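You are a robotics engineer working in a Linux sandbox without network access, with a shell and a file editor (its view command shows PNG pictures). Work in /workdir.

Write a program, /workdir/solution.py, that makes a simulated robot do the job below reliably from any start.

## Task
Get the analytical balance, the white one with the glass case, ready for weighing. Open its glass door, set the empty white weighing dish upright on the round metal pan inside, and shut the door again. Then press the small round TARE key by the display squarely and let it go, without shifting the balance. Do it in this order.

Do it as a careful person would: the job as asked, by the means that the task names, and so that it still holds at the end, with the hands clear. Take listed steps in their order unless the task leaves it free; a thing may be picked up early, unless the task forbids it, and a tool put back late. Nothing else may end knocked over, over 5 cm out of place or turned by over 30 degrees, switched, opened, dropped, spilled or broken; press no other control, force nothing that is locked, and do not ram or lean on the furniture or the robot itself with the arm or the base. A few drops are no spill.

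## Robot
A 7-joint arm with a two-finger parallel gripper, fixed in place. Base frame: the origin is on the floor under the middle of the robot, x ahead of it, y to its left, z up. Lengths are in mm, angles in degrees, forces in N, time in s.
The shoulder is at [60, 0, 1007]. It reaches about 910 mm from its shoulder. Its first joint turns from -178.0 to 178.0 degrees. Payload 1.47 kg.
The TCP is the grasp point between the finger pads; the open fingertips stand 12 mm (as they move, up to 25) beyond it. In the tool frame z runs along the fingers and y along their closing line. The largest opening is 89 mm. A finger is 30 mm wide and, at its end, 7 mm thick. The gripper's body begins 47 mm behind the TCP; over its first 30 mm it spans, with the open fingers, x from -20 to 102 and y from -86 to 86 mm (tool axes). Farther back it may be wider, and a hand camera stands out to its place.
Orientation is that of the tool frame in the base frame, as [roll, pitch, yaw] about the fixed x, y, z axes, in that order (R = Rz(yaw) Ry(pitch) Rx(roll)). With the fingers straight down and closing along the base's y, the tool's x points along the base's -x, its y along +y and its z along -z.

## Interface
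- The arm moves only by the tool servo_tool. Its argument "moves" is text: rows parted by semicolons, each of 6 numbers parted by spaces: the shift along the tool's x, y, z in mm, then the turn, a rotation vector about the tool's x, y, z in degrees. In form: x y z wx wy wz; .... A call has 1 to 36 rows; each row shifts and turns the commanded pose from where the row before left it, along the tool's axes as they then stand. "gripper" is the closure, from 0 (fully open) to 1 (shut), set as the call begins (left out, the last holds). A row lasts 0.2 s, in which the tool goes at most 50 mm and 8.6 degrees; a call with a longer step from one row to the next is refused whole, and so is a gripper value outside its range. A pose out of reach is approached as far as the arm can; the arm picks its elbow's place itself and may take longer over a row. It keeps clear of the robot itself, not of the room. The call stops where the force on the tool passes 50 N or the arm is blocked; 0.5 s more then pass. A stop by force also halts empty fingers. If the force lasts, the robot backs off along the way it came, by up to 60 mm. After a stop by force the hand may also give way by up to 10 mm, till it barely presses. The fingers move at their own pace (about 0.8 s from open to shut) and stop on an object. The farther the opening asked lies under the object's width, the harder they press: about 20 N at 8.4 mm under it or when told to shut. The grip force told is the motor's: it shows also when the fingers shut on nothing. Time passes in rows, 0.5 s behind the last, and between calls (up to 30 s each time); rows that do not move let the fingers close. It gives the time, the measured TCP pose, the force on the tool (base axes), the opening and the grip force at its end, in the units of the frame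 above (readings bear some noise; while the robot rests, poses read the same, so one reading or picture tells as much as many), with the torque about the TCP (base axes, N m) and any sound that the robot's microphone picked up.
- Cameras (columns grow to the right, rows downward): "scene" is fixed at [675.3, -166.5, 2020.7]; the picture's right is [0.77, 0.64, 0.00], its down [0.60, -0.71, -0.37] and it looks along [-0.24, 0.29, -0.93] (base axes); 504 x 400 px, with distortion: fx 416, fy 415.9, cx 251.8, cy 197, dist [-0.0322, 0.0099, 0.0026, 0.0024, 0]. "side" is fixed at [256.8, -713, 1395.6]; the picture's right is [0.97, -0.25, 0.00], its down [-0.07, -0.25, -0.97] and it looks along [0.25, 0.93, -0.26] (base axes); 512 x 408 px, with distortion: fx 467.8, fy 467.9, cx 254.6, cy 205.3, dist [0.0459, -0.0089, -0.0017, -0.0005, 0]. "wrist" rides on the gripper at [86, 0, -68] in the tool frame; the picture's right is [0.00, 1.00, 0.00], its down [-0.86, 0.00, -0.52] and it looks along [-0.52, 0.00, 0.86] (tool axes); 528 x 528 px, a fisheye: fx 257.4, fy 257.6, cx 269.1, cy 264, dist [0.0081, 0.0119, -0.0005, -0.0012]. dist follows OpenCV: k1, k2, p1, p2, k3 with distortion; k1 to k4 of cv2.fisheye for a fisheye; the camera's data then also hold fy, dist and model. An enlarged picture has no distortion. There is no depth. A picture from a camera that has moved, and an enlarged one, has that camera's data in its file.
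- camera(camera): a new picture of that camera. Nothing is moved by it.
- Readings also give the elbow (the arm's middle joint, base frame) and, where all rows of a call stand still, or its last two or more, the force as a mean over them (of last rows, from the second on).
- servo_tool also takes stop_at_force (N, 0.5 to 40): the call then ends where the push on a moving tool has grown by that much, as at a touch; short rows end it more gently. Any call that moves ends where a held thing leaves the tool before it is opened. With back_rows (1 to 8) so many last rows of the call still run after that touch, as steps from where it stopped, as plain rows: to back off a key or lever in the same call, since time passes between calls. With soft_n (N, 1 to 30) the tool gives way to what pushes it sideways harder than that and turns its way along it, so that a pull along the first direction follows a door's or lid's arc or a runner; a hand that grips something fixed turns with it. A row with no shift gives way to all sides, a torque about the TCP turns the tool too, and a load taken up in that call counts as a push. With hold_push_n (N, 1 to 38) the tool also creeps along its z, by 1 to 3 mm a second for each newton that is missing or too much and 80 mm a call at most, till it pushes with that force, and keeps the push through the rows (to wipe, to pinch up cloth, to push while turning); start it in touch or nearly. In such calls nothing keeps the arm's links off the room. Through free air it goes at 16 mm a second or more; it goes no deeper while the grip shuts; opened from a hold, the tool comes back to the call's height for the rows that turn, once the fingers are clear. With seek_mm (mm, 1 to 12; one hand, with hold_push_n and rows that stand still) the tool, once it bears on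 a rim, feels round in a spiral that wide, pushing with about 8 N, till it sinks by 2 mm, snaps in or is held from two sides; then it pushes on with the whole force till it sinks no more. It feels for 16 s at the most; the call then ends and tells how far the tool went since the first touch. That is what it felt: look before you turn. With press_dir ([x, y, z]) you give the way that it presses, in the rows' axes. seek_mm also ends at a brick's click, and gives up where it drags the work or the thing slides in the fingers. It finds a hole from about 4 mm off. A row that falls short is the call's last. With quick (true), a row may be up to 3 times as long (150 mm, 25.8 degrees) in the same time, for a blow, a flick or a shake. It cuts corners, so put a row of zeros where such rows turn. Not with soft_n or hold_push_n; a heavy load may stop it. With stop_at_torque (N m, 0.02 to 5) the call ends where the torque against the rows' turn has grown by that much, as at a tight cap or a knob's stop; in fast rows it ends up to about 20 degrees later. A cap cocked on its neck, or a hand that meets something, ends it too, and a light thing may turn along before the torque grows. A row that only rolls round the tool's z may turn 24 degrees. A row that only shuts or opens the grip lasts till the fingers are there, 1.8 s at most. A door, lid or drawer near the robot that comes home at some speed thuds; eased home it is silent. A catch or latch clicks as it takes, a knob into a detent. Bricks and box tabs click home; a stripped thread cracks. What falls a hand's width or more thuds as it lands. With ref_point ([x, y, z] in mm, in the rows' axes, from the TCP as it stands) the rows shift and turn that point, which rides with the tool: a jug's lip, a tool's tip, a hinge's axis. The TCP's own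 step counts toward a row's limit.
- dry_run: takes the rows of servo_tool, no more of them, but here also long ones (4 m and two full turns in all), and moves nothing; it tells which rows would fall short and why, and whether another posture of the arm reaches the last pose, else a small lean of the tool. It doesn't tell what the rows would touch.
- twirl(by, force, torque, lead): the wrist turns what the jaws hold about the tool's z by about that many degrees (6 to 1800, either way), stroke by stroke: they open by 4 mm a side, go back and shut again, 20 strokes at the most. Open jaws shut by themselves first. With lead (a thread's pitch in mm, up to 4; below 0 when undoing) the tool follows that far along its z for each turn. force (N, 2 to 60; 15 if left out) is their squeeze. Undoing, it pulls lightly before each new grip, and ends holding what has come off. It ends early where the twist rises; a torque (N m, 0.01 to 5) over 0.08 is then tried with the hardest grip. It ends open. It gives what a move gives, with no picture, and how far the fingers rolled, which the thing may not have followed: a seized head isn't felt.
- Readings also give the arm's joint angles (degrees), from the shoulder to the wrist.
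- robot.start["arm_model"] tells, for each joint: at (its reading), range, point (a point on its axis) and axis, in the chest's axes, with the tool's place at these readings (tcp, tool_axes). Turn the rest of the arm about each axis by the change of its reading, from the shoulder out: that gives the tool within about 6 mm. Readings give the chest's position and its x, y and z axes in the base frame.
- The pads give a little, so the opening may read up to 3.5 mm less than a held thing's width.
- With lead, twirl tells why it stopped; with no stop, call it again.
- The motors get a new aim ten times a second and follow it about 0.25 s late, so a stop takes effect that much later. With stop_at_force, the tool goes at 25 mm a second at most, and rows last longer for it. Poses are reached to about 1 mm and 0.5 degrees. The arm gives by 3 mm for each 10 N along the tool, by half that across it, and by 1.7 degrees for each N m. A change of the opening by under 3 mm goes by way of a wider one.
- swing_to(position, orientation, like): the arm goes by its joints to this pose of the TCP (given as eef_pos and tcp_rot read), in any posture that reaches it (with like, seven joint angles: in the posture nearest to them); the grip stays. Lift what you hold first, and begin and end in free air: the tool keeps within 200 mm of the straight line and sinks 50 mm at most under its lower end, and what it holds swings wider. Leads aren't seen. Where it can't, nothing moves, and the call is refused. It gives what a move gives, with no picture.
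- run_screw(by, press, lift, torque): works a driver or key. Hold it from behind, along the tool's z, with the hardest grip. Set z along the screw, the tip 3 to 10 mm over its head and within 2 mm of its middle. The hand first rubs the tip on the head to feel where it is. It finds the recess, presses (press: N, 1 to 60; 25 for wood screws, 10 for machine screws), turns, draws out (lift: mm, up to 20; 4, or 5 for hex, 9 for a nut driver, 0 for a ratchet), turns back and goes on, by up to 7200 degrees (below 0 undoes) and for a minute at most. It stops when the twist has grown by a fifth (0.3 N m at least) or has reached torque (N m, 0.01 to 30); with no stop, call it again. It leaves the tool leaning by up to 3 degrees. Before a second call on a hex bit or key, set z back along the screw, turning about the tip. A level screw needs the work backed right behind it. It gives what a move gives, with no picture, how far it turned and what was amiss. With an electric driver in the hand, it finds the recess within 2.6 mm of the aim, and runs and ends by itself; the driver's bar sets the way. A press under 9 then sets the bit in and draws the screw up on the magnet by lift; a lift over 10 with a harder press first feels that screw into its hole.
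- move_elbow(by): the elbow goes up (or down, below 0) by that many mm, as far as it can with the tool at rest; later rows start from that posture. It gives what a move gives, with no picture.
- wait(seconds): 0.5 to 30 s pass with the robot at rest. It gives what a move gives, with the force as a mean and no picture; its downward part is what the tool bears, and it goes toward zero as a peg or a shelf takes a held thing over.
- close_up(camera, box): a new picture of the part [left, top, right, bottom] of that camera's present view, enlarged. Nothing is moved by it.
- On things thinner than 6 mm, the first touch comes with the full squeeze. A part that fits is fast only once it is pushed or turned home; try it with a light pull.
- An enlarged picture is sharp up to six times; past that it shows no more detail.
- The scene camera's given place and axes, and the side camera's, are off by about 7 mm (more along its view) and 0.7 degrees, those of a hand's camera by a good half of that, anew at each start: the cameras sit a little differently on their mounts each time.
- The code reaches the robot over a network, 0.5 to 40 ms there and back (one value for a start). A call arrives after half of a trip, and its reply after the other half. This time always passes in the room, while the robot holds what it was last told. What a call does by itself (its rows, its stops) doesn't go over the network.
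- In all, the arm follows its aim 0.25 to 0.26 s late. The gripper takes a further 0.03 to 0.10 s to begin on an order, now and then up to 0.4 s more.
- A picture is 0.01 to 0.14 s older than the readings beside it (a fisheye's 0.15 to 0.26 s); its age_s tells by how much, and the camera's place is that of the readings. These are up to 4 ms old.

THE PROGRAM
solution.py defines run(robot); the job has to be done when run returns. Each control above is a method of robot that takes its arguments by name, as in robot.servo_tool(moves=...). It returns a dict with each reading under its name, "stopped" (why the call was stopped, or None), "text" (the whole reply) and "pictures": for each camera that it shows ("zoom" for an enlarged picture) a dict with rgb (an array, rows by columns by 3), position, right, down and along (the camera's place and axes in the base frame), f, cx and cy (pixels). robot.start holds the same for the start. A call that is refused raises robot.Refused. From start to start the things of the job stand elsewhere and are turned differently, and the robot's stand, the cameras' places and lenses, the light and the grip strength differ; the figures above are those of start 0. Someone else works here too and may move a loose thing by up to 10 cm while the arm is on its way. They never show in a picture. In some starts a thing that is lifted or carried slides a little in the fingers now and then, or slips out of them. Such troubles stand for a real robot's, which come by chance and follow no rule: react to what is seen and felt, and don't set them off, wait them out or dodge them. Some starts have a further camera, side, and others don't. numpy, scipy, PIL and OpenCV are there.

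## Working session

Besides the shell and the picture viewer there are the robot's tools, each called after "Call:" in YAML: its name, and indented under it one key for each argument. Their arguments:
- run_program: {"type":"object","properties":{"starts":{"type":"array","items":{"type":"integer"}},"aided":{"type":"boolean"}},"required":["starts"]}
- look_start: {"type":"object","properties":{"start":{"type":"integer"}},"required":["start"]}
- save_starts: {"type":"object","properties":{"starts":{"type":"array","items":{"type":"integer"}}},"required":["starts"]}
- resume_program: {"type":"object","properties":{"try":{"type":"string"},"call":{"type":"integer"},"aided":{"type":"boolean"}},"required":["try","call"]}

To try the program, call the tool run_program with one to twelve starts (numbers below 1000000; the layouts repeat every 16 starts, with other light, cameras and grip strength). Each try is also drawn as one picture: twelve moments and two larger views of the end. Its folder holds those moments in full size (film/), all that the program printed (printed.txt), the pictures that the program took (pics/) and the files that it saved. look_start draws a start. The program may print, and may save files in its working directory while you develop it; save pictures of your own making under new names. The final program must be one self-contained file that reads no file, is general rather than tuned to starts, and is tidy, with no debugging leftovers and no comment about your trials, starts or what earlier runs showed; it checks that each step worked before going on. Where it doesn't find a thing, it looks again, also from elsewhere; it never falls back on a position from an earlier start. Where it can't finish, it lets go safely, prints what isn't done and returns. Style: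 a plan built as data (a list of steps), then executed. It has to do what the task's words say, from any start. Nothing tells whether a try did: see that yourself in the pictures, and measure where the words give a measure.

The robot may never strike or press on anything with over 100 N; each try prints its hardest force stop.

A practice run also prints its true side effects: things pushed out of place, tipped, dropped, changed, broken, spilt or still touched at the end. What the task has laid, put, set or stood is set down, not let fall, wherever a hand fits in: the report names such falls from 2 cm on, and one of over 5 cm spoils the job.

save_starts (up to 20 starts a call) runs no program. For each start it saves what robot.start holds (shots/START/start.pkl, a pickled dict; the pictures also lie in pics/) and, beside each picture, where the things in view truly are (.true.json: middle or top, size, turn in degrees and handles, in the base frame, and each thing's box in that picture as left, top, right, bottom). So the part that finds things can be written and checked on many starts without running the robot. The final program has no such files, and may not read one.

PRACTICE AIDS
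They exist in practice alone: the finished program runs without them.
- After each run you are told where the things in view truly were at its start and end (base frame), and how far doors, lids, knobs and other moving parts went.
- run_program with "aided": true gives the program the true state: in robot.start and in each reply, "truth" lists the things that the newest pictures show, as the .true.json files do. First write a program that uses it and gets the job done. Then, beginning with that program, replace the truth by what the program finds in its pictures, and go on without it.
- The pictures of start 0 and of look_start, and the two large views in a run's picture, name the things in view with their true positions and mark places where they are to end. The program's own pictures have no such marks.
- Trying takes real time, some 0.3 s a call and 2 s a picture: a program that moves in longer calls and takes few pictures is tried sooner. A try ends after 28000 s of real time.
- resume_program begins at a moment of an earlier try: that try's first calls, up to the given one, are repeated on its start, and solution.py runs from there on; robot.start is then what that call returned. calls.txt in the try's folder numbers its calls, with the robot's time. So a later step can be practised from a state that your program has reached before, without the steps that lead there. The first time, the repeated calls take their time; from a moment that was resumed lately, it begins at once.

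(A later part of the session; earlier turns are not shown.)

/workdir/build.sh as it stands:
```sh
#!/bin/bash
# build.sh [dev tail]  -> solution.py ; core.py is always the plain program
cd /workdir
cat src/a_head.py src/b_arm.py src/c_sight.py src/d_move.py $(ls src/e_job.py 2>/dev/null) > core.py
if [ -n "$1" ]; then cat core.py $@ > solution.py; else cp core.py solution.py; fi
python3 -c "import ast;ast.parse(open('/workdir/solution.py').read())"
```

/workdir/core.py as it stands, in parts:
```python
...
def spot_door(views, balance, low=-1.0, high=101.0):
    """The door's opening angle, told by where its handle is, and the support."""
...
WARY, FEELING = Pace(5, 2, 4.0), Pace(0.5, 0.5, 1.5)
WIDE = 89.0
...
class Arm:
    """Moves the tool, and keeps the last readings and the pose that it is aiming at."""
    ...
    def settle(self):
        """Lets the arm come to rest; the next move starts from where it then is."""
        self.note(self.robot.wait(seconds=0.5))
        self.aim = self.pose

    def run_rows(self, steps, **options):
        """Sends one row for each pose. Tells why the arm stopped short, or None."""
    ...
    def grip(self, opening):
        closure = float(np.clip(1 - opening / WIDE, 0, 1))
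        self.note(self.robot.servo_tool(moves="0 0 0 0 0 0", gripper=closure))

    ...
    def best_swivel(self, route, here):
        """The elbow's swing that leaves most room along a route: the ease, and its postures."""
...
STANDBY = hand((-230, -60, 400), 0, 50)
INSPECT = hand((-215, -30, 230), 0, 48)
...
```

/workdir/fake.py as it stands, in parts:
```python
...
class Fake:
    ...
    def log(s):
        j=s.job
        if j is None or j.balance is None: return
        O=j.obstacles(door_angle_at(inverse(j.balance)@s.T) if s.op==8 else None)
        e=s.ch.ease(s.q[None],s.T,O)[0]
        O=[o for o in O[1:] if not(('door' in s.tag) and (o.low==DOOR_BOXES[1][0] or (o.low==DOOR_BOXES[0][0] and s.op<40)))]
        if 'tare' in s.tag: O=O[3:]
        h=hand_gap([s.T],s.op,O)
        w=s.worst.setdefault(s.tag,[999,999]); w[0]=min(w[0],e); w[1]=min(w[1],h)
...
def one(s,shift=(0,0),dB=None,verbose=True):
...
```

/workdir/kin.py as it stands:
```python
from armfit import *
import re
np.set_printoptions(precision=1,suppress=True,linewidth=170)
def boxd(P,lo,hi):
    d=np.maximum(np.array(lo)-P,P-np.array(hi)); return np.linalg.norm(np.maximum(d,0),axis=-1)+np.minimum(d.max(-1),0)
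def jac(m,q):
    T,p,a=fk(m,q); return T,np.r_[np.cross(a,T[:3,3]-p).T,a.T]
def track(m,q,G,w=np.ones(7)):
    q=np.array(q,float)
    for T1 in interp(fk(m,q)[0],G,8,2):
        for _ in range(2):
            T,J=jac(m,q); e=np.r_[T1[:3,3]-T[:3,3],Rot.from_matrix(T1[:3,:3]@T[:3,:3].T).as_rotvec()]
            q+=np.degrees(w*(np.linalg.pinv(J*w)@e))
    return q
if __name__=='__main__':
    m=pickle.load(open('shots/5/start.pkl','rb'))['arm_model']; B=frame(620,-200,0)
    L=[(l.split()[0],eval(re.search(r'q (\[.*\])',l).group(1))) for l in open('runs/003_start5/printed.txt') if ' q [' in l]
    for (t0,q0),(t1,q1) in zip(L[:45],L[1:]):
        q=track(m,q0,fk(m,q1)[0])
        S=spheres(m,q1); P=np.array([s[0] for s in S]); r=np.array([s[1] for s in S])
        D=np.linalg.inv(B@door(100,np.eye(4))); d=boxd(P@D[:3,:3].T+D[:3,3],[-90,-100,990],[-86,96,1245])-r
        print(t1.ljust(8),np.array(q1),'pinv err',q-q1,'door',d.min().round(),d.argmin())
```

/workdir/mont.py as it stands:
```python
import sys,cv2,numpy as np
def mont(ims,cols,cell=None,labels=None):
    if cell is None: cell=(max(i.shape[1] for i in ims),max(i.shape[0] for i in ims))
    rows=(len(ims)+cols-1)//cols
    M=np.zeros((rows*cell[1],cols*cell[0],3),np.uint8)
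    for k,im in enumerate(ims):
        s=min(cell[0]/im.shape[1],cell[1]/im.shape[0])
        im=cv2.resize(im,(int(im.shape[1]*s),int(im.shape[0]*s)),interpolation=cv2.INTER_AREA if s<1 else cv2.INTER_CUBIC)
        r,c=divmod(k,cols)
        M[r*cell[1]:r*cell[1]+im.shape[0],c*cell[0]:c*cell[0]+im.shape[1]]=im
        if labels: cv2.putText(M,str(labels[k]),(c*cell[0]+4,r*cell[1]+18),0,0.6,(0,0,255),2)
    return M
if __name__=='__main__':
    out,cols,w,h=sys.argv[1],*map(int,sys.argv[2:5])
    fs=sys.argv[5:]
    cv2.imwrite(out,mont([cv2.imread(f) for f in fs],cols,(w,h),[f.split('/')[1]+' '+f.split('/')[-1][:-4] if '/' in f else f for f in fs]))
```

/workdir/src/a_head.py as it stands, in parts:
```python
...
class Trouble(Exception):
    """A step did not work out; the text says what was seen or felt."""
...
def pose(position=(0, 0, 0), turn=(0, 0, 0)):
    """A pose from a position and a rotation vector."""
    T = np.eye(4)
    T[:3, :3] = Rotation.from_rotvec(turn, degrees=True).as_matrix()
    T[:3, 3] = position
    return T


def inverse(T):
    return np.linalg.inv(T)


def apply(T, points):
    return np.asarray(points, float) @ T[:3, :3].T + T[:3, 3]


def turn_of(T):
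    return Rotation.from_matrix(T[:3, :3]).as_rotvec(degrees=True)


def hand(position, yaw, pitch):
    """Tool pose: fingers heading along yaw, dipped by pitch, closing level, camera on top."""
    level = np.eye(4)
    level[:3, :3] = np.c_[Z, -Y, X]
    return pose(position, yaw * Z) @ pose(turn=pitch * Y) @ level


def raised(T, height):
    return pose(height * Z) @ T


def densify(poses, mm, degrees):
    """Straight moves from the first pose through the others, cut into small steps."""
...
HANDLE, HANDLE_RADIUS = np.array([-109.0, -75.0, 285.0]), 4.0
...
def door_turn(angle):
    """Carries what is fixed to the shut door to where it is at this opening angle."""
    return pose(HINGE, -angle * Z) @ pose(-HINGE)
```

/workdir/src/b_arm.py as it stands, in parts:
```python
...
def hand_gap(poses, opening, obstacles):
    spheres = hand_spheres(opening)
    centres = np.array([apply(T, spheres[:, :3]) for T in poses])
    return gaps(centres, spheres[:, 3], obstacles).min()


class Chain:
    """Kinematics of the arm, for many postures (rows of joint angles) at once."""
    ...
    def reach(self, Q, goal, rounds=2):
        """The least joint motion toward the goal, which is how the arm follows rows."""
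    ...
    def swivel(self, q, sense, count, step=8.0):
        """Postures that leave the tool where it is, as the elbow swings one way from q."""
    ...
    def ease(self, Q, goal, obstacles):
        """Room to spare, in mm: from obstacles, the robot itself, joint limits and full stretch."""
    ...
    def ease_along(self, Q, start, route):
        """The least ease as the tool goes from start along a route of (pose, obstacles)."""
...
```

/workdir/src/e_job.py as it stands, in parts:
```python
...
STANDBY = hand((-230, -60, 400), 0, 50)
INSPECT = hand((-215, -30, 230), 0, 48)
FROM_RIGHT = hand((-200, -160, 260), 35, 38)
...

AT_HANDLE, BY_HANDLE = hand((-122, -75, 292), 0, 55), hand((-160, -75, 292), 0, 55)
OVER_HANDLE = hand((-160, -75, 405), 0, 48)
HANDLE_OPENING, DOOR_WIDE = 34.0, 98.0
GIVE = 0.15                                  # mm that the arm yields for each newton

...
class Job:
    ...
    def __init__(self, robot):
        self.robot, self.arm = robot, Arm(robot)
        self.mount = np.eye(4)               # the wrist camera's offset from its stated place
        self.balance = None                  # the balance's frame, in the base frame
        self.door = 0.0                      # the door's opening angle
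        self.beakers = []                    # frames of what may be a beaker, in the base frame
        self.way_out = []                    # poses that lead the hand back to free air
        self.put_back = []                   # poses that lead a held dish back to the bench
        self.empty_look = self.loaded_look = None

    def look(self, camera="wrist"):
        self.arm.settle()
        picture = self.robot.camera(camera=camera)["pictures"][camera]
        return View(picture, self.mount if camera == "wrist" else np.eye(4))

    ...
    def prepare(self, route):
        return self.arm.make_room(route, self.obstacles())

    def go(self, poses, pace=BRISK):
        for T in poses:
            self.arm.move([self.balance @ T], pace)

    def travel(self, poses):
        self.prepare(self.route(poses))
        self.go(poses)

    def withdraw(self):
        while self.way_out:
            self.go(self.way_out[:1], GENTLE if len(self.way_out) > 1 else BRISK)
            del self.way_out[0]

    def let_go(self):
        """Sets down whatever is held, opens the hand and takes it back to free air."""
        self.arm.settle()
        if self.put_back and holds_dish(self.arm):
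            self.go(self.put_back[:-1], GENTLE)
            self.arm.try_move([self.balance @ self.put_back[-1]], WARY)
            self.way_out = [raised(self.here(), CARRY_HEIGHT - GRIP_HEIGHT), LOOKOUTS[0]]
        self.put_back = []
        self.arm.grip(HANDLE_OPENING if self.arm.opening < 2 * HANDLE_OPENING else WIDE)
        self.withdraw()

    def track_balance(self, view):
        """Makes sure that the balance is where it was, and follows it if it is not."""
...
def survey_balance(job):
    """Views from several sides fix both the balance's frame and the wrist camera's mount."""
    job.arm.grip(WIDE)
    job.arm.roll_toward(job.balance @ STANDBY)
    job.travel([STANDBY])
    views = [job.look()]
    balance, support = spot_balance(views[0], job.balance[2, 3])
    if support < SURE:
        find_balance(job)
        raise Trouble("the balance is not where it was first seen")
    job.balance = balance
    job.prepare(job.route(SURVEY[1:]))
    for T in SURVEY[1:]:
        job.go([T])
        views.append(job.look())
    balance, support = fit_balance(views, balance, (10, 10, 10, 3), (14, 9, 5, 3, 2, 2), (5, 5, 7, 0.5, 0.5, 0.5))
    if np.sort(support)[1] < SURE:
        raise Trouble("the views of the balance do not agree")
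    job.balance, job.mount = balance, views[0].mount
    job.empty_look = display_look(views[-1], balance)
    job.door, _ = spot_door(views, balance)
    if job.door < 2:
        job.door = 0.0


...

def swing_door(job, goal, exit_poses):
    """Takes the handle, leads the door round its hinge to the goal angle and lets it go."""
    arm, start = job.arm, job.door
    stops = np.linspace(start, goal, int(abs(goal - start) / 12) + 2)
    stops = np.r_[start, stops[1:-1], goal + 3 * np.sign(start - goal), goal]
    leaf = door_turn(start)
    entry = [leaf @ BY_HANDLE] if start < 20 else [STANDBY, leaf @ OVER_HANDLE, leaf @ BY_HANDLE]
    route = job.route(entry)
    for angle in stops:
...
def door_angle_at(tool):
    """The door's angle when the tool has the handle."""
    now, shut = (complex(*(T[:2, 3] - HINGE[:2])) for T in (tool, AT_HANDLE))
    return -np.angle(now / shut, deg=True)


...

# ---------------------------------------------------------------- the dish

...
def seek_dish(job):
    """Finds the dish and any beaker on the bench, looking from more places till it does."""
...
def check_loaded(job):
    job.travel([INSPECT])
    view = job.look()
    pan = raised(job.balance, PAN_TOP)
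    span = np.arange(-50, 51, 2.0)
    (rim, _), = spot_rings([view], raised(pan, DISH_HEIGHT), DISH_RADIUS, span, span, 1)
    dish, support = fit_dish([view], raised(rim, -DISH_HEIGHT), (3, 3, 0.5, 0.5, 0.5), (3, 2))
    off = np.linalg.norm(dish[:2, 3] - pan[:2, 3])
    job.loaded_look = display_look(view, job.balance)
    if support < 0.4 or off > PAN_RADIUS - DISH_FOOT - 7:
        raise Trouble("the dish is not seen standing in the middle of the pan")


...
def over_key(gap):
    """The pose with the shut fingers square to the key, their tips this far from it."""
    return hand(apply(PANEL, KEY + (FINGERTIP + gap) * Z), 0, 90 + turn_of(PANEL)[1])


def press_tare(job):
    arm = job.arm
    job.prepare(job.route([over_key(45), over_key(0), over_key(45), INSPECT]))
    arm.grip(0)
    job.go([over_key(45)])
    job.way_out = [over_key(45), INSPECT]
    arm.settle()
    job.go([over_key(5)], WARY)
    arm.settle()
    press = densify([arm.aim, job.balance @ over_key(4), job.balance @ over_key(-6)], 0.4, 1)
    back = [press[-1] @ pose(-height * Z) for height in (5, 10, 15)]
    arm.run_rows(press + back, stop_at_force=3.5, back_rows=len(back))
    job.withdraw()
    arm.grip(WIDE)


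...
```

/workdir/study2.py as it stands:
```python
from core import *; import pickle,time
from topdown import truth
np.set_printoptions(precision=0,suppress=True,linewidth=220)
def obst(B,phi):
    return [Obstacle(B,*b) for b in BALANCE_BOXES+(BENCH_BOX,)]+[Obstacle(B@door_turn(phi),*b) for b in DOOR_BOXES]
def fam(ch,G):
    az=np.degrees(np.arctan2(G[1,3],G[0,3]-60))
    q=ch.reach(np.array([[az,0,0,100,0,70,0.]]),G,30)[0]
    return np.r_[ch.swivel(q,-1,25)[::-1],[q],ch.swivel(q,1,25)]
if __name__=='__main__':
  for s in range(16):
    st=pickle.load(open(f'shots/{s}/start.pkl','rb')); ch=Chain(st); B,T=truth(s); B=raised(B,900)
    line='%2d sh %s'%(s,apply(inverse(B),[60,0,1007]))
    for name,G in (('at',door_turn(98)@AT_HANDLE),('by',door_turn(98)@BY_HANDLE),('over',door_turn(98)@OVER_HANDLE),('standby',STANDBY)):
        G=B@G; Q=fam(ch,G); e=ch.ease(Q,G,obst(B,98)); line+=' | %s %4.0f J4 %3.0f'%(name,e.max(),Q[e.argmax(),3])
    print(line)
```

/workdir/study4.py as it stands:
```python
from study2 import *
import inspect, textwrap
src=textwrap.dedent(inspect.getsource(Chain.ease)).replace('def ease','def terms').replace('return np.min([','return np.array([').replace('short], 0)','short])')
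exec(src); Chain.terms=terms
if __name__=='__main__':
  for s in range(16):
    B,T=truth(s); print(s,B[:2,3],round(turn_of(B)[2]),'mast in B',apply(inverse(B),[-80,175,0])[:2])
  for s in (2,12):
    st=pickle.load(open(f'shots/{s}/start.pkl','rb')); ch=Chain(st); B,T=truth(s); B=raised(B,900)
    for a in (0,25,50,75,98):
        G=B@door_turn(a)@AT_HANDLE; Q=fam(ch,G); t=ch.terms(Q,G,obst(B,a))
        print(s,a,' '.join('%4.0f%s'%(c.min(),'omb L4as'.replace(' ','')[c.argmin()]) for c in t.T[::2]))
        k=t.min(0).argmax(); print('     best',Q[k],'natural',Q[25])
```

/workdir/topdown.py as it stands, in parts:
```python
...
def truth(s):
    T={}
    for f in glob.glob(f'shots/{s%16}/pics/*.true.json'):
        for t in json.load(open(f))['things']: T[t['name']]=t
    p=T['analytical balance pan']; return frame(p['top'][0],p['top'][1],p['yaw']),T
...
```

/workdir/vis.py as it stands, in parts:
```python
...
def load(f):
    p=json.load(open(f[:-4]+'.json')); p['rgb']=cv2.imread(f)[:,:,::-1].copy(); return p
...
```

```bash
cd /workdir; python3 mont.py my/m.png 3 512 408 shots/2/pics/000_side.png shots/12/pics/000_side.png shots/13/pics/000_side.png shots/18/pics/000_side.png shots/28/pics/000_side.png shots/29/pics/000_side.png shots/11/pics/000_side.png shots/27/pics/000_side.png shots/7/pics/000_side.png
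```

```text
(no output)
```

View /workdir/my/m.png

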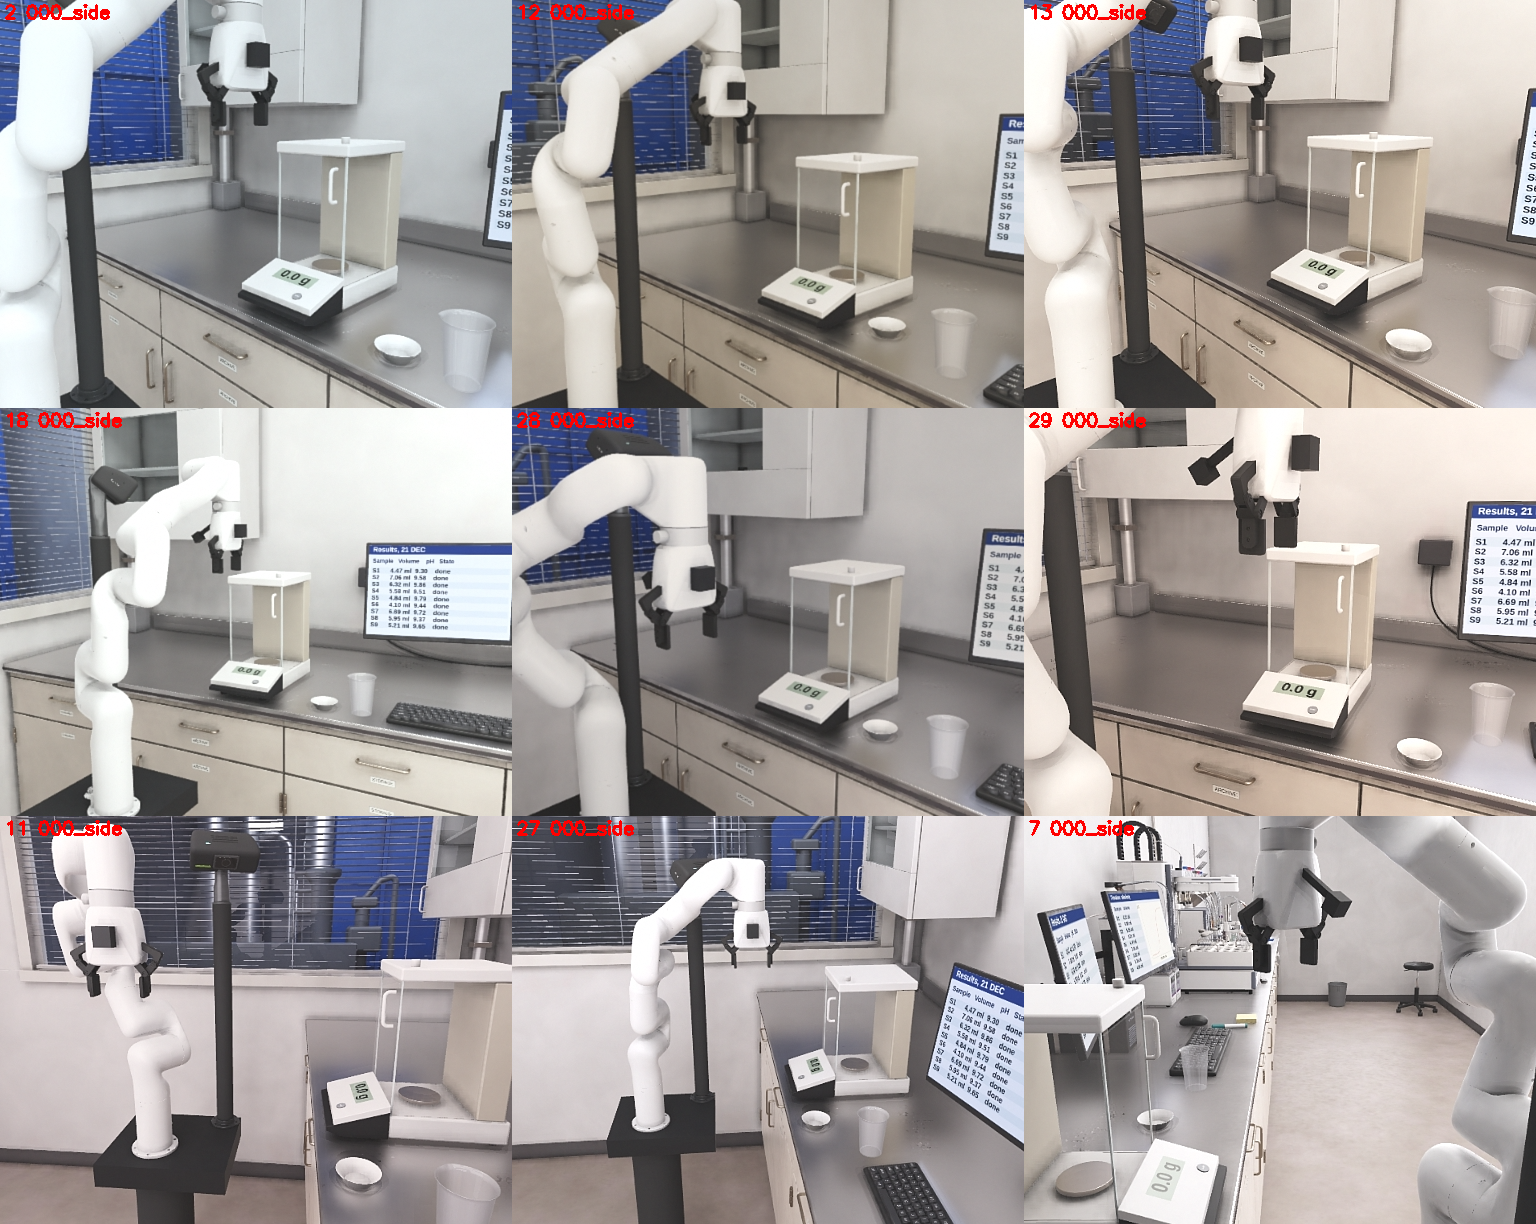

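```bash
cd /workdir; cat > study3.py <<'EOF'
from study2 import *
I=np.eye(4)
def at(angle,psi,pitch,back=0,z=292):
    bar=apply(door_turn(angle),HANDLE); d=24*np.cos(np.radians(pitch))+15*np.sin(np.radians(pitch))-9
    return pose((*bar[:2],z),(psi*angle/98-angle)*Z)@hand((-d-back,0,0),0,pitch)
if __name__=='__main__':
  for psi,pitch in ((25,55),(35,55),(45,55),(35,45),(45,45),(35,62)):
    L={}
    for s in (0,2,3,5,6,7,12):
        st=pickle.load(open(f'shots/{s}/start.pkl','rb')); ch=Chain(st); B,T=truth(s); B=raised(B,900)
        G=B@at(0,psi,pitch,38); Q=fam(ch,G); least=np.full(len(Q),np.inf); cur=G
        for a in list(range(0,98,7))+[98,99]:
            T=B@at(min(a,98),psi,pitch,38*(a==99))
            for P in densify([cur,T],25,7): Q=ch.reach(Q,P); least=np.minimum(least,ch.ease(Q,P,obst(B,min(a,98))))
            cur=T
        L[s]=(ch,B,Q,least,T)
    print(psi,pitch,'arc',[round(l[3].max()) for l in L.values()],inverse(B)@T[:,3])
    for x,y,z,yaw,p in [(-275,170,395,-45,40),(-270,170,390,-30,30),(-270,170,395,-30,45),(-275,170,400,-15,45)]:
        W=hand((x,y,z),yaw,p); line=''
        for s,(ch,B,Q,least,T) in L.items():
            e=np.minimum(least,ch.ease_along(Q,T,[(B@W,obst(B,98)),(B@STANDBY,obst(B,98))])); line+=' %4.0f'%e.max()
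        print('    ',(x,y,z,yaw,p),line,'hand',round(hand_gap(densify([at(98,psi,pitch,38),W,STANDBY],8,2),18,obst(I,98))))
EOF
python3 study3.py
```

```text
25 55 arc [56, -33, 80, 87, 42, 49, -20] [-272.  192.  292.    1.]
     (-275, 170, 395, -45, 40)   -15  -55   66   87  -20   -7  -65 hand 22
     (-270, 170, 390, -30, 30)     3  -63   67   87   -3   -3  -64 hand 19
     (-270, 170, 395, -30, 45)    -5  -57   68   87  -16  -16  -62 hand 19
     (-275, 170, 400, -15, 45)    -7  -52   66   87   -8   -8  -60 hand 19
35 55 arc [64, -24, 75, 84, 38, 42, -44] [-281.  189.  292.    1.]
     (-275, 170, 395, -45, 40)   -15  -54   68   84  -20   -7  -62 hand 23
     (-270, 170, 390, -30, 30)     6  -63   71   84   -3   -1  -64 hand 19
     (-270, 170, 395, -30, 45)    -5  -56   70   84  -16  -16  -60 hand 19
     (-275, 170, 400, -15, 45)    -7  -51   70   84   -7   -7  -61 hand 20
45 55 arc [53, -24, 80, 80, 36, 43, -49] [-289.  184.  292.    1.]
     (-275, 170, 395, -45, 40)   -15  -55   72   80  -20   -7  -63 hand 23
     (-270, 170, 390, -30, 30)     7  -65   80   80   -3   -0  -68 hand 19
     (-270, 170, 395, -30, 45)    -5  -56   80   80  -16  -16  -51 hand 20
     (-275, 170, 400, -15, 45)    -7  -54   80   80   -7   -7  -49 hand 20
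35 45 arc [51, -39, 73, 88, 7, 39, -52] [-281.  190.  292.    1.]
     (-275, 170, 395, -45, 40)   -15  -55   65   88  -20  -18  -62 hand 24
     (-270, 170, 390, -30, 30)     6  -62   66   88   -9   -4  -64 hand 21
     (-270, 170, 395, -30, 45)    -5  -56   64   88  -16  -16  -62 hand 21
     (-275, 170, 400, -15, 45)    -7  -58   63   88   -7   -7  -64 hand 21
45 45 arc [50, -35, 81, 84, -1, 15, -62] [-290.  185.  292.    1.]
     (-275, 170, 395, -45, 40)   -15  -55   72   84  -20  -14  -62 hand 24
     (-270, 170, 390, -30, 30)     6  -61   81   84   -6   -3  -64 hand 21
     (-270, 170, 395, -30, 45)    -6  -57   81   84  -16  -16  -64 hand 21
     (-275, 170, 400, -15, 45)    -7  -65   81   84   -7   -7  -63 hand 21
35 62 arc [61, -11, 75, 75, 46, 43, -34] [-280.  187.  292.    1.]
     (-275, 170, 395, -45, 40)   -15  -55   70   75  -20   -7  -64 hand 21
     (-270, 170, 390, -30, 30)     5  -65   75   75   -3   -1  -68 hand 18
     (-270, 170, 395, -30, 45)    -5  -58   75   75  -16  -16  -50 hand 18
     (-275, 170, 400, -15, 45)    -7  -51   75   75   -7   -7  -44 hand 19
```

```bash
cd /workdir; cat > study3.py <<'EOF'
from study2 import *
I=np.eye(4)
def at(angle,pitch,back=0,z=295,depth=11):
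    d=24*np.cos(np.radians(pitch))+15*np.sin(np.radians(pitch))-depth
    return door_turn(angle)@hand((HANDLE[0]-d-back,HANDLE[1],z),0,pitch)
def hg(poses,a,op=34,handle=False): return round(hand_gap(poses,op,obst(I,a)[:None if handle else -1]))
if __name__=='__main__':
  for sw,pitch in ((30,72),(30,80),(40,80),(30,86)):
    L={}
    print('hand gaps',hg([at(0,55)],0),hg([at(sw,pitch)],sw),hg([at(98,pitch)],98))
    for s in (0,2,3,5,6,7,12,14):
        st=pickle.load(open(f'shots/{s}/start.pkl','rb')); ch=Chain(st); B,T=truth(s); B=raised(B,900)
        G=B@at(0,55,38); Q=fam(ch,G); least=np.full(len(Q),np.inf); cur=G
        for a,p,b in [(a,55,0) for a in range(0,sw+1,10)]+[(a,pitch,0) for a in np.linspace(sw,98,8)]+[(98,pitch,30)]:
            T=B@at(a,p,b)
            for P in densify([cur,T],25,7): Q=ch.reach(Q,P); least=np.minimum(least,ch.ease(Q,P,obst(B,a)))
            cur=T
        L[s]=(ch,B,Q,least,T)
    print(sw,pitch,'arc',[round(l[3].max()) for l in L.values()],inverse(B)@T[:,3])
    for Ws in [[hand((-335,180,315),-98,pitch),hand((-335,70,315),-60,pitch-5),INSPECT],[hand((-335,180,315),-98,pitch),hand((-335,70,315),-98,pitch)],[hand((-255,175,385),-80,65),hand((-255,70,385),-40,60),STANDBY],[hand((-320,185,340),-80,pitch),hand((-330,60,340),-40,70),STANDBY]]:
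        line=''
        for s,(ch,B,Q,least,T) in L.items():
            e=np.minimum(least,ch.ease_along(Q,T,[(B@W,obst(B,98)) for W in Ws])); line+=' %4.0f'%e.max()
        print('    ',line,'hand',hg(densify([at(98,pitch,30),*Ws],8,2),98,handle=True))
EOF
python3 study3.py
```

```text
hand gaps 13 10 10
30 72 arc [64, -14, 65, 65, 65, 65, 8, 65] [-250.  180.  295.    1.]
        40  -25   60   61   17   27  -25   61 hand 11
        40  -23   62   65   37   41  -25   65 hand 5
        36  -51  -93   65   35   35  -54   65 hand 18
        26  -40   65   65   26   27  -41   65 hand 12
hand gaps 13 8 8
30 80 arc [59, 0, 59, 59, 59, 59, 11, 59] [-250.  177.  295.    1.]
        52  -21   59   59   29   43  -18   59 hand 10
        54  -20   59   59   55   57  -18   59 hand 5
        36  -51  -76   59   35   35  -55   59 hand 17
        47  -40   59   59   51   53  -38   59 hand 12
hand gaps 13 8 8
40 80 arc [60, 0, 60, 60, 60, 60, 11, 60] [-250.  177.  295.    1.]
        53  -21   60   60   31   43  -18   60 hand 10
        53  -20   60   60   55   57  -18   60 hand 5
        36  -49  -89   60   35   35  -55   60 hand 17
        46  -40   60   60   51   53  -38   60 hand 12
hand gaps 13 7 7
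30 86 arc [56, 22, 56, 56, 56, 56, 9, 56] [-251.  175.  295.    1.]
        56  -19   56   56   40   56  -16   56 hand 9
        56  -19   56   56   56   56  -16   56 hand 6
        36  -49 -207   56   35   35  -55   56 hand 17
        56  -41   56   56   56   56  -34   56 hand 12
```

```bash
cd /workdir; cat > study5.py <<'EOF'
from study3 import *
from study4 import terms
def both(ch,G):
    Q=fam(ch,G); F=Q.copy(); F[:,0]+=180; F[:,1]*=-1; F[:,2]+=180; F[:,[0,2]]=(F[:,[0,2]]+180)%360-180
    return np.r_[Q,F]
if __name__=='__main__':
  for sw,pitch in ((30,55),(30,65),(30,80)):
    for s in (2,12,0,6):
        st=pickle.load(open(f'shots/{s}/start.pkl','rb')); ch=Chain(st); B,T=truth(s); B=raised(B,900)
        G=B@at(0,55,38); Q=Q0=both(ch,G); least=np.full(len(Q),np.inf); cur=G; why=np.zeros(len(Q),int); wa=np.zeros(len(Q))
        for a,p,b in [(a,55,0) for a in range(0,sw+1,10)]+[(a,pitch,0) for a in np.linspace(sw,98,8)]+[(98,pitch,30)]:
            T=B@at(a,p,b)
            for P in densify([cur,T],25,7):
                Q=ch.reach(Q,P); t=terms(ch,Q,P,obst(B,a)); m=t.min(0)<least; why[m]=t.argmin(0)[m]; wa[m]=a; least=np.minimum(least,t.min(0))
            cur=T
        for lo in (0,51):
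            k=lo+least[lo:lo+51].argmax(); print(pitch,s,round(least[k]),'ombL4as'[why[k]],round(wa[k]),Q0[k],Q[k])
EOF
python3 study5.py; grep -n "mast\|head" kin.py armfit.py | head
```

```text
55 2 -38 m 98 [ 90. -13. -19. 106.   9.  53. -24.] [ 84.  13.  46.  70. -39. 123. 124.]
55 2 -44 L 98 [-46.  23. 127. 106. -14.  54.  -8.] [-65. -10. 186.  71. -32. 119. 118.]
55 12 -19 m 98 [170. -73. -47. 104. -69.  91.  17.] [158.  -6. -37.  88. -34. 117. 120.]
55 12 -11 m 98 [ -3.  79. 138. 104. -77.  99.  20.] [ -4.   8. 128.  88. -36. 118. 122.]
55 0 57 m 98 [ 74. -30. -31. 117. -16.  54.   2.] [ 62.  15.  32.  64. -34. 129. 132.]
55 0 58 o 98 [-28.  84. 146. 111. -86. 113.  39.] [ 40.  27.  74.  62. -49. 139. 143.]
55 6 59 m 98 [139. -93. -23. 116. -79. 120.  29.] [127. -20. -32.  97. -33. 128. 138.]
55 6 39 L 49 [-41.  93. 157. 116. -79. 120.  29.] [-53.  20. 148.  97. -33. 128. 138.]
65 2 -22 m 98 [ 78. -12.  -9. 106.  13.  54. -26.] [ 76.   8.  45.  73. -27. 115. 121.]
65 2 5 m 98 [  3.  73. 132. 100. -77.  94.  24.] [ 55.  16.  77.  72. -36. 120. 127.]
65 12 4 m 98 [163. -65. -51. 105. -61.  83.  14.] [147. -10. -30.  89. -27. 112. 118.]
65 12 10 m 98 [ -3.  79. 138. 104. -77.  99.  20.] [ -1.  16. 126.  88. -34. 117. 125.]
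65 0 60 m 98 [ 69. -29. -27. 118. -13.  54.  -0.] [ 58.   8.  27.  70. -23. 120. 130.]
65 0 66 a 98 [-28.  84. 146. 111. -86. 113.  39.] [ 23.  26.  88.  68. -42. 131. 146.]
65 6 69 L 0 [134. -91. -26. 116. -76. 116.  28.] [121. -25. -29.  99. -29. 123. 138.]
65 6 47 L 30 [-46.  91. 154. 116. -76. 116.  28.] [-59.  25. 151.  99. -29. 123. 138.]
80 2 0 m 98 [161. -47. -60. 103. -47.  67.  13.] [149.  -1. -41.  80. -10. 105. 114.]
80 2 33 m 88 [  3.  73. 132. 100. -77.  94.  24.] [ 28.  22. 103.  78. -30. 113. 130.]
80 12 11 m 98 [101. -20. -34. 110.   3.  55. -26.] [ 89. -13.  11.  93.  -7. 103. 106.]
80 12 9 m 98 [-42.  40. 125. 108. -30.  61.  -4.] [-60.  13. 166.  92. -13. 104. 112.]
80 0 59 o 69 [132. -68. -44. 112. -69.  90.  34.] [134.  -4. -56.  81. -11. 108. 128.]
80 0 59 o 69 [-32.  81. 144. 111. -83. 108.  38.] [ -5.  27. 108.  78. -33. 117. 147.]
80 6 59 o 98 [ 86. -58. -40. 121. -38.  72.   5.] [ 59. -27.   5. 104.  -7. 107. 115.]
80 6 51 L 30 [-51.  88. 151. 117. -73. 111.  27.] [-65.  33. 152. 103. -23. 114. 137.]
```

```bash
cd /workdir; python3 - <<'EOF'
s=open('src/e_job.py').read()
a=s.index('AT_HANDLE, BY_HANDLE ='); b=s.index('GIVE = 0.15')
s=s[:a]+'''# Ways to have the door, as poses for the shut door: the way in, the openings before and while it
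# is had, and the range in which the opening must then read.
Hold = namedtuple("Hold", "way_in loose tight reads")
BY_HANDLE = Hold((hand((-170, -75, 385), 30, 50), hand((-160, -75, 292), 0, 55), hand((-122, -75, 292), 0, 55)),
                 34.0, 0.0, (4, 14))
ASTRIDE_EDGE = Hold((hand((-88, -30, 400), 90, 50), hand((-88, -30, 385), 90, 50), hand((-88, -30, 345), 90, 50)),
                    45.0, 7.0, (3, 12))
DOOR_AJAR, DOOR_WIDE = 42.0, 98.0            # the handle serves up to the first of these angles
'''+s[b:]
a=s.index('def swing_door'); b=s.index('# ---------------------------------------------------------------- the dish')
s=s[:a]+'''def lead_door(job, hold, goal):
    """Takes the door, leads it round its hinge to the goal angle and lets it go."""
    arm, start, grasp = job.arm, job.door, hold.way_in[-1]

    def way_out(angle):
        return [door_turn(angle) @ T for T in hold.way_in[-2::-1]] + [STANDBY]

    stops = np.linspace(start, goal, int(abs(goal - start) / 12) + 2)
    stops = np.insert(stops, -1, goal + np.clip((stops[-2] - goal) / 2, -3, 3))
    way_in = way_out(start)[-2::-1]
    job.travel([STANDBY])
    route = job.route(way_in)
    for angle in stops:
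        route += job.route([door_turn(angle) @ grasp], angle)
    job.prepare(route + job.route(way_out(goal), goal))
    arm.grip(hold.loose)
    job.go(way_in)
    job.way_out, job.free_opening = way_out(start), hold.loose
    arm.settle()
    job.go([door_turn(start) @ grasp], WARY)
    arm.settle()
    unloaded = arm.force
    arm.grip(hold.tight)
    for here, there in zip(stops, stops[1:]):
        if not hold.reads[0] < arm.opening < hold.reads[1]:
            raise Trouble(f"the fingers are {arm.opening:.0f} mm apart, so they do not have the door")
        load = (job.balance @ door_turn(here))[:3, :3].T @ (arm.force - unloaded)
        if np.linalg.norm(load) > 15:
            raise Trouble(f"the door resists with {np.linalg.norm(load):.0f} N")
        grasp = pose(GIVE * load * (0, 1, 1)) @ grasp
        why = arm.run_rows([job.balance @ door_turn(angle) @ grasp for angle in np.linspace(here, there, 8)[1:]])
        job.door = -turn_of(job.here() @ inverse(grasp))[2]
        job.way_out = way_out(job.door)
        if why:
            raise Trouble(f"the door's swing was cut short: {why}")
    arm.grip(hold.loose)
    job.withdraw()


def open_door(job):
    if job.door < DOOR_AJAR - 2:
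        lead_door(job, BY_HANDLE, DOOR_AJAR)
    lead_door(job, ASTRIDE_EDGE, DOOR_WIDE)


def shut_door(job):
    if job.door > DOOR_AJAR + 5:
        lead_door(job, ASTRIDE_EDGE, DOOR_AJAR)
    lead_door(job, BY_HANDLE, 0.0)


def see_door(job):
    """Looks at the handle from two sides, and goes by what it sees if that is not as expected."""
    views = []
    for T in (STANDBY, HIGH_RIGHT):
        job.travel([T])
        views.append(job.look())
    job.track_balance(views[0])
    angle, support = spot_door(views, job.balance, job.door - 3, job.door + 3)
    if support < 0.5:
        angle, support = spot_door(views, job.balance)
    if support < 0.5:
        raise Trouble("the door's handle is not seen")
    if abs(angle - job.door) > 1:
        job.door = angle
    return views


def check_open(job):
    see_door(job)
    if job.door < DOOR_WIDE - 4:
        raise Trouble(f"the door is open by only {job.door:.0f} degrees")


def check_shut(job):
    see_door(job)
    if job.door > 1:
        raise Trouble(f"the door is still open by {job.door:.0f} degrees")


'''+s[b:]
s=s.replace("INSPECT = hand(","HIGH_RIGHT = hand((-210, -190, 385), 15, 45)\nINSPECT = hand(",1)
s=s.replace("        self.put_back = []                   #","        self.free_opening = WIDE             # the opening with which it goes that way\n        self.put_back = []                   #",1)
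s=s.replace("self.arm.grip(HANDLE_OPENING if self.arm.opening < 2 * HANDLE_OPENING else WIDE)","self.arm.grip(self.free_opening)")
s=s.replace("    arm.grip(WIDE)\n    dish = seek_dish(job)","    arm.grip(WIDE)\n    job.free_opening = WIDE\n    dish = seek_dish(job)")
s=s.replace("    job.prepare(job.route([over_key(45), over_key(0)","    job.travel([INSPECT])\n    job.prepare(job.route([over_key(45), over_key(0)").replace("    job.way_out = [over_key(45), INSPECT]","    job.way_out, job.free_opening = [over_key(45), INSPECT], 0.0")
open('src/e_job.py','w').write(s)
s=open('fake.py').read()
s=s.replace("door_angle_at(inverse(j.balance)@s.T) if s.op==8 else None","-turn_of(inverse(j.balance)@s.T@inverse((BY_HANDLE if s.op==8 else ASTRIDE_EDGE).way_in[-1]))[2] if s.op<9 and 'door' in s.tag else None").replace("s.op<40","s.op<50")
open('fake.py','w').write(s)
EOF
./build.sh; (python3 fake.py 0 8 > my/f0.txt 2>&1 & python3 fake.py 8 16 > my/f1.txt 2>&1; wait); cat my/f0.txt my/f1.txt
```

```text
 0 (0, 0) survey 55/29 open 57/11 copen 143/116 pick 71/108 place 28/6 cloaded 65/58 shut 54/11 cshut 133/112 press_tare 64/10 stand_back 77/83 calls 138 swings 7 27s
 1 (0, 0) survey 66/29 open 72/11 copen 126/116 pick 71/107 place 28/6 cloaded 96/58 shut 72/11 cshut 138/112 press_tare 79/10 stand_back 106/83 calls 133 swings 3 25s
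2 (0, 0) TROUBLE open_door no posture of the arm keeps clear on the way [132. -36. -40. 100. -24.  68.   0.]
 3 (0, 0) survey 49/29 open 71/11 copen 116/116 pick 46/28 place 28/6 cloaded 59/58 shut 71/11 cshut 138/112 press_tare 54/10 stand_back 68/83 calls 136 swings 6 26s
 4 (0, 0) survey 46/29 open 40/11 copen 78/116 pick 64/51 place 28/6 cloaded 54/58 shut 41/11 cshut 97/112 press_tare 79/10 stand_back 85/83 calls 141 swings 11 23s
 5 (0, 0) survey 52/29 open 42/11 copen 74/116 pick 69/108 place 28/6 cloaded 42/58 shut 40/11 cshut 95/112 press_tare 76/10 stand_back 79/83 calls 141 swings 11 22s
 6 (0, 0) survey 40/29 open 65/11 copen 150/116 pick 88/45 place 28/6 cloaded 61/58 shut 72/11 cshut 144/112 press_tare 58/10 stand_back 72/83 calls 137 swings 7 16s
 7 (0, 0) survey 49/29 open 66/11 copen 146/116 pick 78/105 place 28/6 cloaded 60/58 shut 72/11 cshut 157/112 press_tare 57/10 stand_back 71/83 calls 135 swings 5 17s
 8 (0, 0) survey 46/29 open 69/11 copen 122/116 pick 96/31 place 28/6 cloaded 72/58 shut 72/11 cshut 143/112 press_tare 68/10 stand_back 81/83 calls 138 swings 8 23s
 9 (0, 0) survey 44/29 open 57/11 copen 56/116 pick 56/79 place 23/6 cloaded 77/58 shut 40/11 cshut 85/112 press_tare 79/10 stand_back 86/83 calls 148 swings 18 25s
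10 (0, 0) survey 42/29 open 54/11 copen 47/116 pick 43/83 place 28/6 cloaded 79/58 shut 41/11 cshut 84/112 press_tare 79/10 stand_back 85/83 calls 148 swings 18 25s
11 (0, 0) TROUBLE open_door no posture of the arm keeps clear on the way [130. -35. -39. 100. -21.  67.  -1.]
12 (0, 0) survey 20/29 open 11/11 copen 40/116 pick 40/31 place 5/6 cloaded 89/58 shut 11/11 cshut 68/112 press_tare 79/10 stand_back 96/83 calls 141 swings 11 21s
13 (0, 0) survey 45/29 open 11/11 copen 39/116 pick 39/68 place 5/6 cloaded 89/58 shut 11/11 cshut 67/112 press_tare 79/10 stand_back 96/83 calls 140 swings 10 22s
14 (0, 0) survey 46/29 open 45/11 copen 47/116 pick 37/37 place 28/6 cloaded 94/58 shut 70/11 cshut 72/112 press_tare 79/10 stand_back 103/83 calls 141 swings 11 20s
15 (0, 0) survey 78/29 open 72/11 copen 129/116 pick 96/33 place 28/6 cloaded 84/58 shut 72/11 cshut 114/112 press_tare 79/10 stand_back 93/83 calls 133 swings 3 17s
```

```bash
cd /workdir; cat > why.py <<'EOF'
from fake import *
import inspect, textwrap
src=textwrap.dedent(inspect.getsource(Chain.ease)).replace('def ease','def terms').replace('return np.min([','return np.array([').replace('short], 0)','short])')
exec(src)
old=Arm.make_room
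def make_room(self,route,here):
    e,P=self.best_swivel(route,here)
    if e<25:
        Q=Q0=np.r_[self.chain.swivel(self.joints,-1,26)[::-1],[self.joints],self.chain.swivel(self.joints,1,26)]
        least=np.full(len(Q),np.inf); why=np.zeros(len(Q),int); leg=why.copy(); cur=self.aim; Qw=Q.copy()
        for n,(g,O) in enumerate(route):
            for T in densify([cur,g],25,7):
                Q=self.chain.reach(Q,T); t=terms(self.chain,Q,T,O); m=t.min(0)<least; why[m]=t.argmin(0)[m]; leg[m]=n; Qw[m]=Q[m]; least=np.minimum(least,t.min(0))
            cur=g
        k=least.argmax(); B=self.robot.job.balance
        print(self.robot.tag,'ease',round(e),' '.join('%.0f%s%d'%(l,'ombL4as'[w],n) for l,w,n in list(zip(least,why,leg))[::2]))
        print('    best',Q0[k],'at',Qw[k],(inverse(B)@route[leg[k]][0])[:3,3])
    return old(self,route,here)
Arm.make_room=make_room
for s in sys.argv[1:]: one(int(s))
EOF
python3 why.py 2 12; grep -n "175" *.py | head
```

```text
open_door ease -16 -239L10 -216L10 -190L10 -162L10 -139L0 -121L0 -105L0 -88L0 -73L0 -58L0 -43L0 -28L0 -16m10 -17m10 -70m11 -18m10 -19m10 -19m10 -19m10 -20m10 -20m10 -22m8 -40m8 -54m8 -65m11 -787s0 -79m6
    best [132. -36. -40. 100. -24.  68.   0.] at [123. -27. -17. 102. -24.  67.  26.] [-214.  113.  400.]
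2 (0, 0) TROUBLE open_door no posture of the arm keeps clear on the way [132. -36. -40. 100. -24.  68.   0.]
open_door ease 11 -201L9 -171L10 -140L10 -121L0 -102L0 -84L0 -66L0 -48L0 -32L0 -15L0 1L0 11m10 11m10 11m10 11m10 11m10 7m10 3m10 -1m10 -4m10 -7m10 -11m8 -29m8 -50m11 -67m11 -76m11 -78m11
    best [ 83. -27. -20. 102.   9.  68. -29.] at [ 76. -35.   7. 110.   3.  65.   1.] [-214.  113.  400.]
place_dish ease 5 -69L0 -53L2 -52o6 -43o1 -45o1 -43o1 -54m2 -78m7 -76m1 -74m1 -72m1 -74m1 -82m3 -8o4 -5o4 -3o4 0o4 4o4 4o6 1o6 -3o6 -136s3 -58m4 -78m3 -9o4 -13o4 -94s3
    best [ 49.  19.  -4.  89.  44.  67. -91.] at [ 53.  -8.  21. 131.  36.  21. -45.] [-152.    0.  125.]
shut_door ease 11 -82L10 -65L10 -48L10 -32L10 -16L10 -0L10 11m0 11m0 11m0 11m0 11m0 8m0 4m0 0m0 -3m0 -6m0 -9m0 -24m2 -44m0 -64m0 -77m0 -80m6 -75m5 -79m6 -73m0 -60m0 -44m0
    best [ 83. -27. -21. 102.   9.  68. -29.] at [ 79. -34.   5. 110.   2.  65.   2.] [-214.  113.  400.]
12 (0, 0) survey 20/29 open 11/11 copen 40/116 pick 40/31 place 5/6 cloaded 89/58 shut 11/11 cshut 68/112 press_tare 79/10 stand_back 96/83 calls 141 swings 11 18s
study3.py:20:    for Ws in [[hand((-335,180,315),-98,pitch),hand((-335,70,315),-60,pitch-5),INSPECT],[hand((-335,180,315),-98,pitch),hand((-335,70,315),-98,pitch)],[hand((-255,175,385),-80,65),hand((-255,70,385),-40,60),STANDBY],[hand((-320,185,340),-80,pitch),hand((-330,60,340),-40,70),STANDBY]]:
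study4.py:7:    B,T=truth(s); print(s,B[:2,3],round(turn_of(B)[2]),'mast in B',apply(inverse(B),[-80,175,0])[:2])
```

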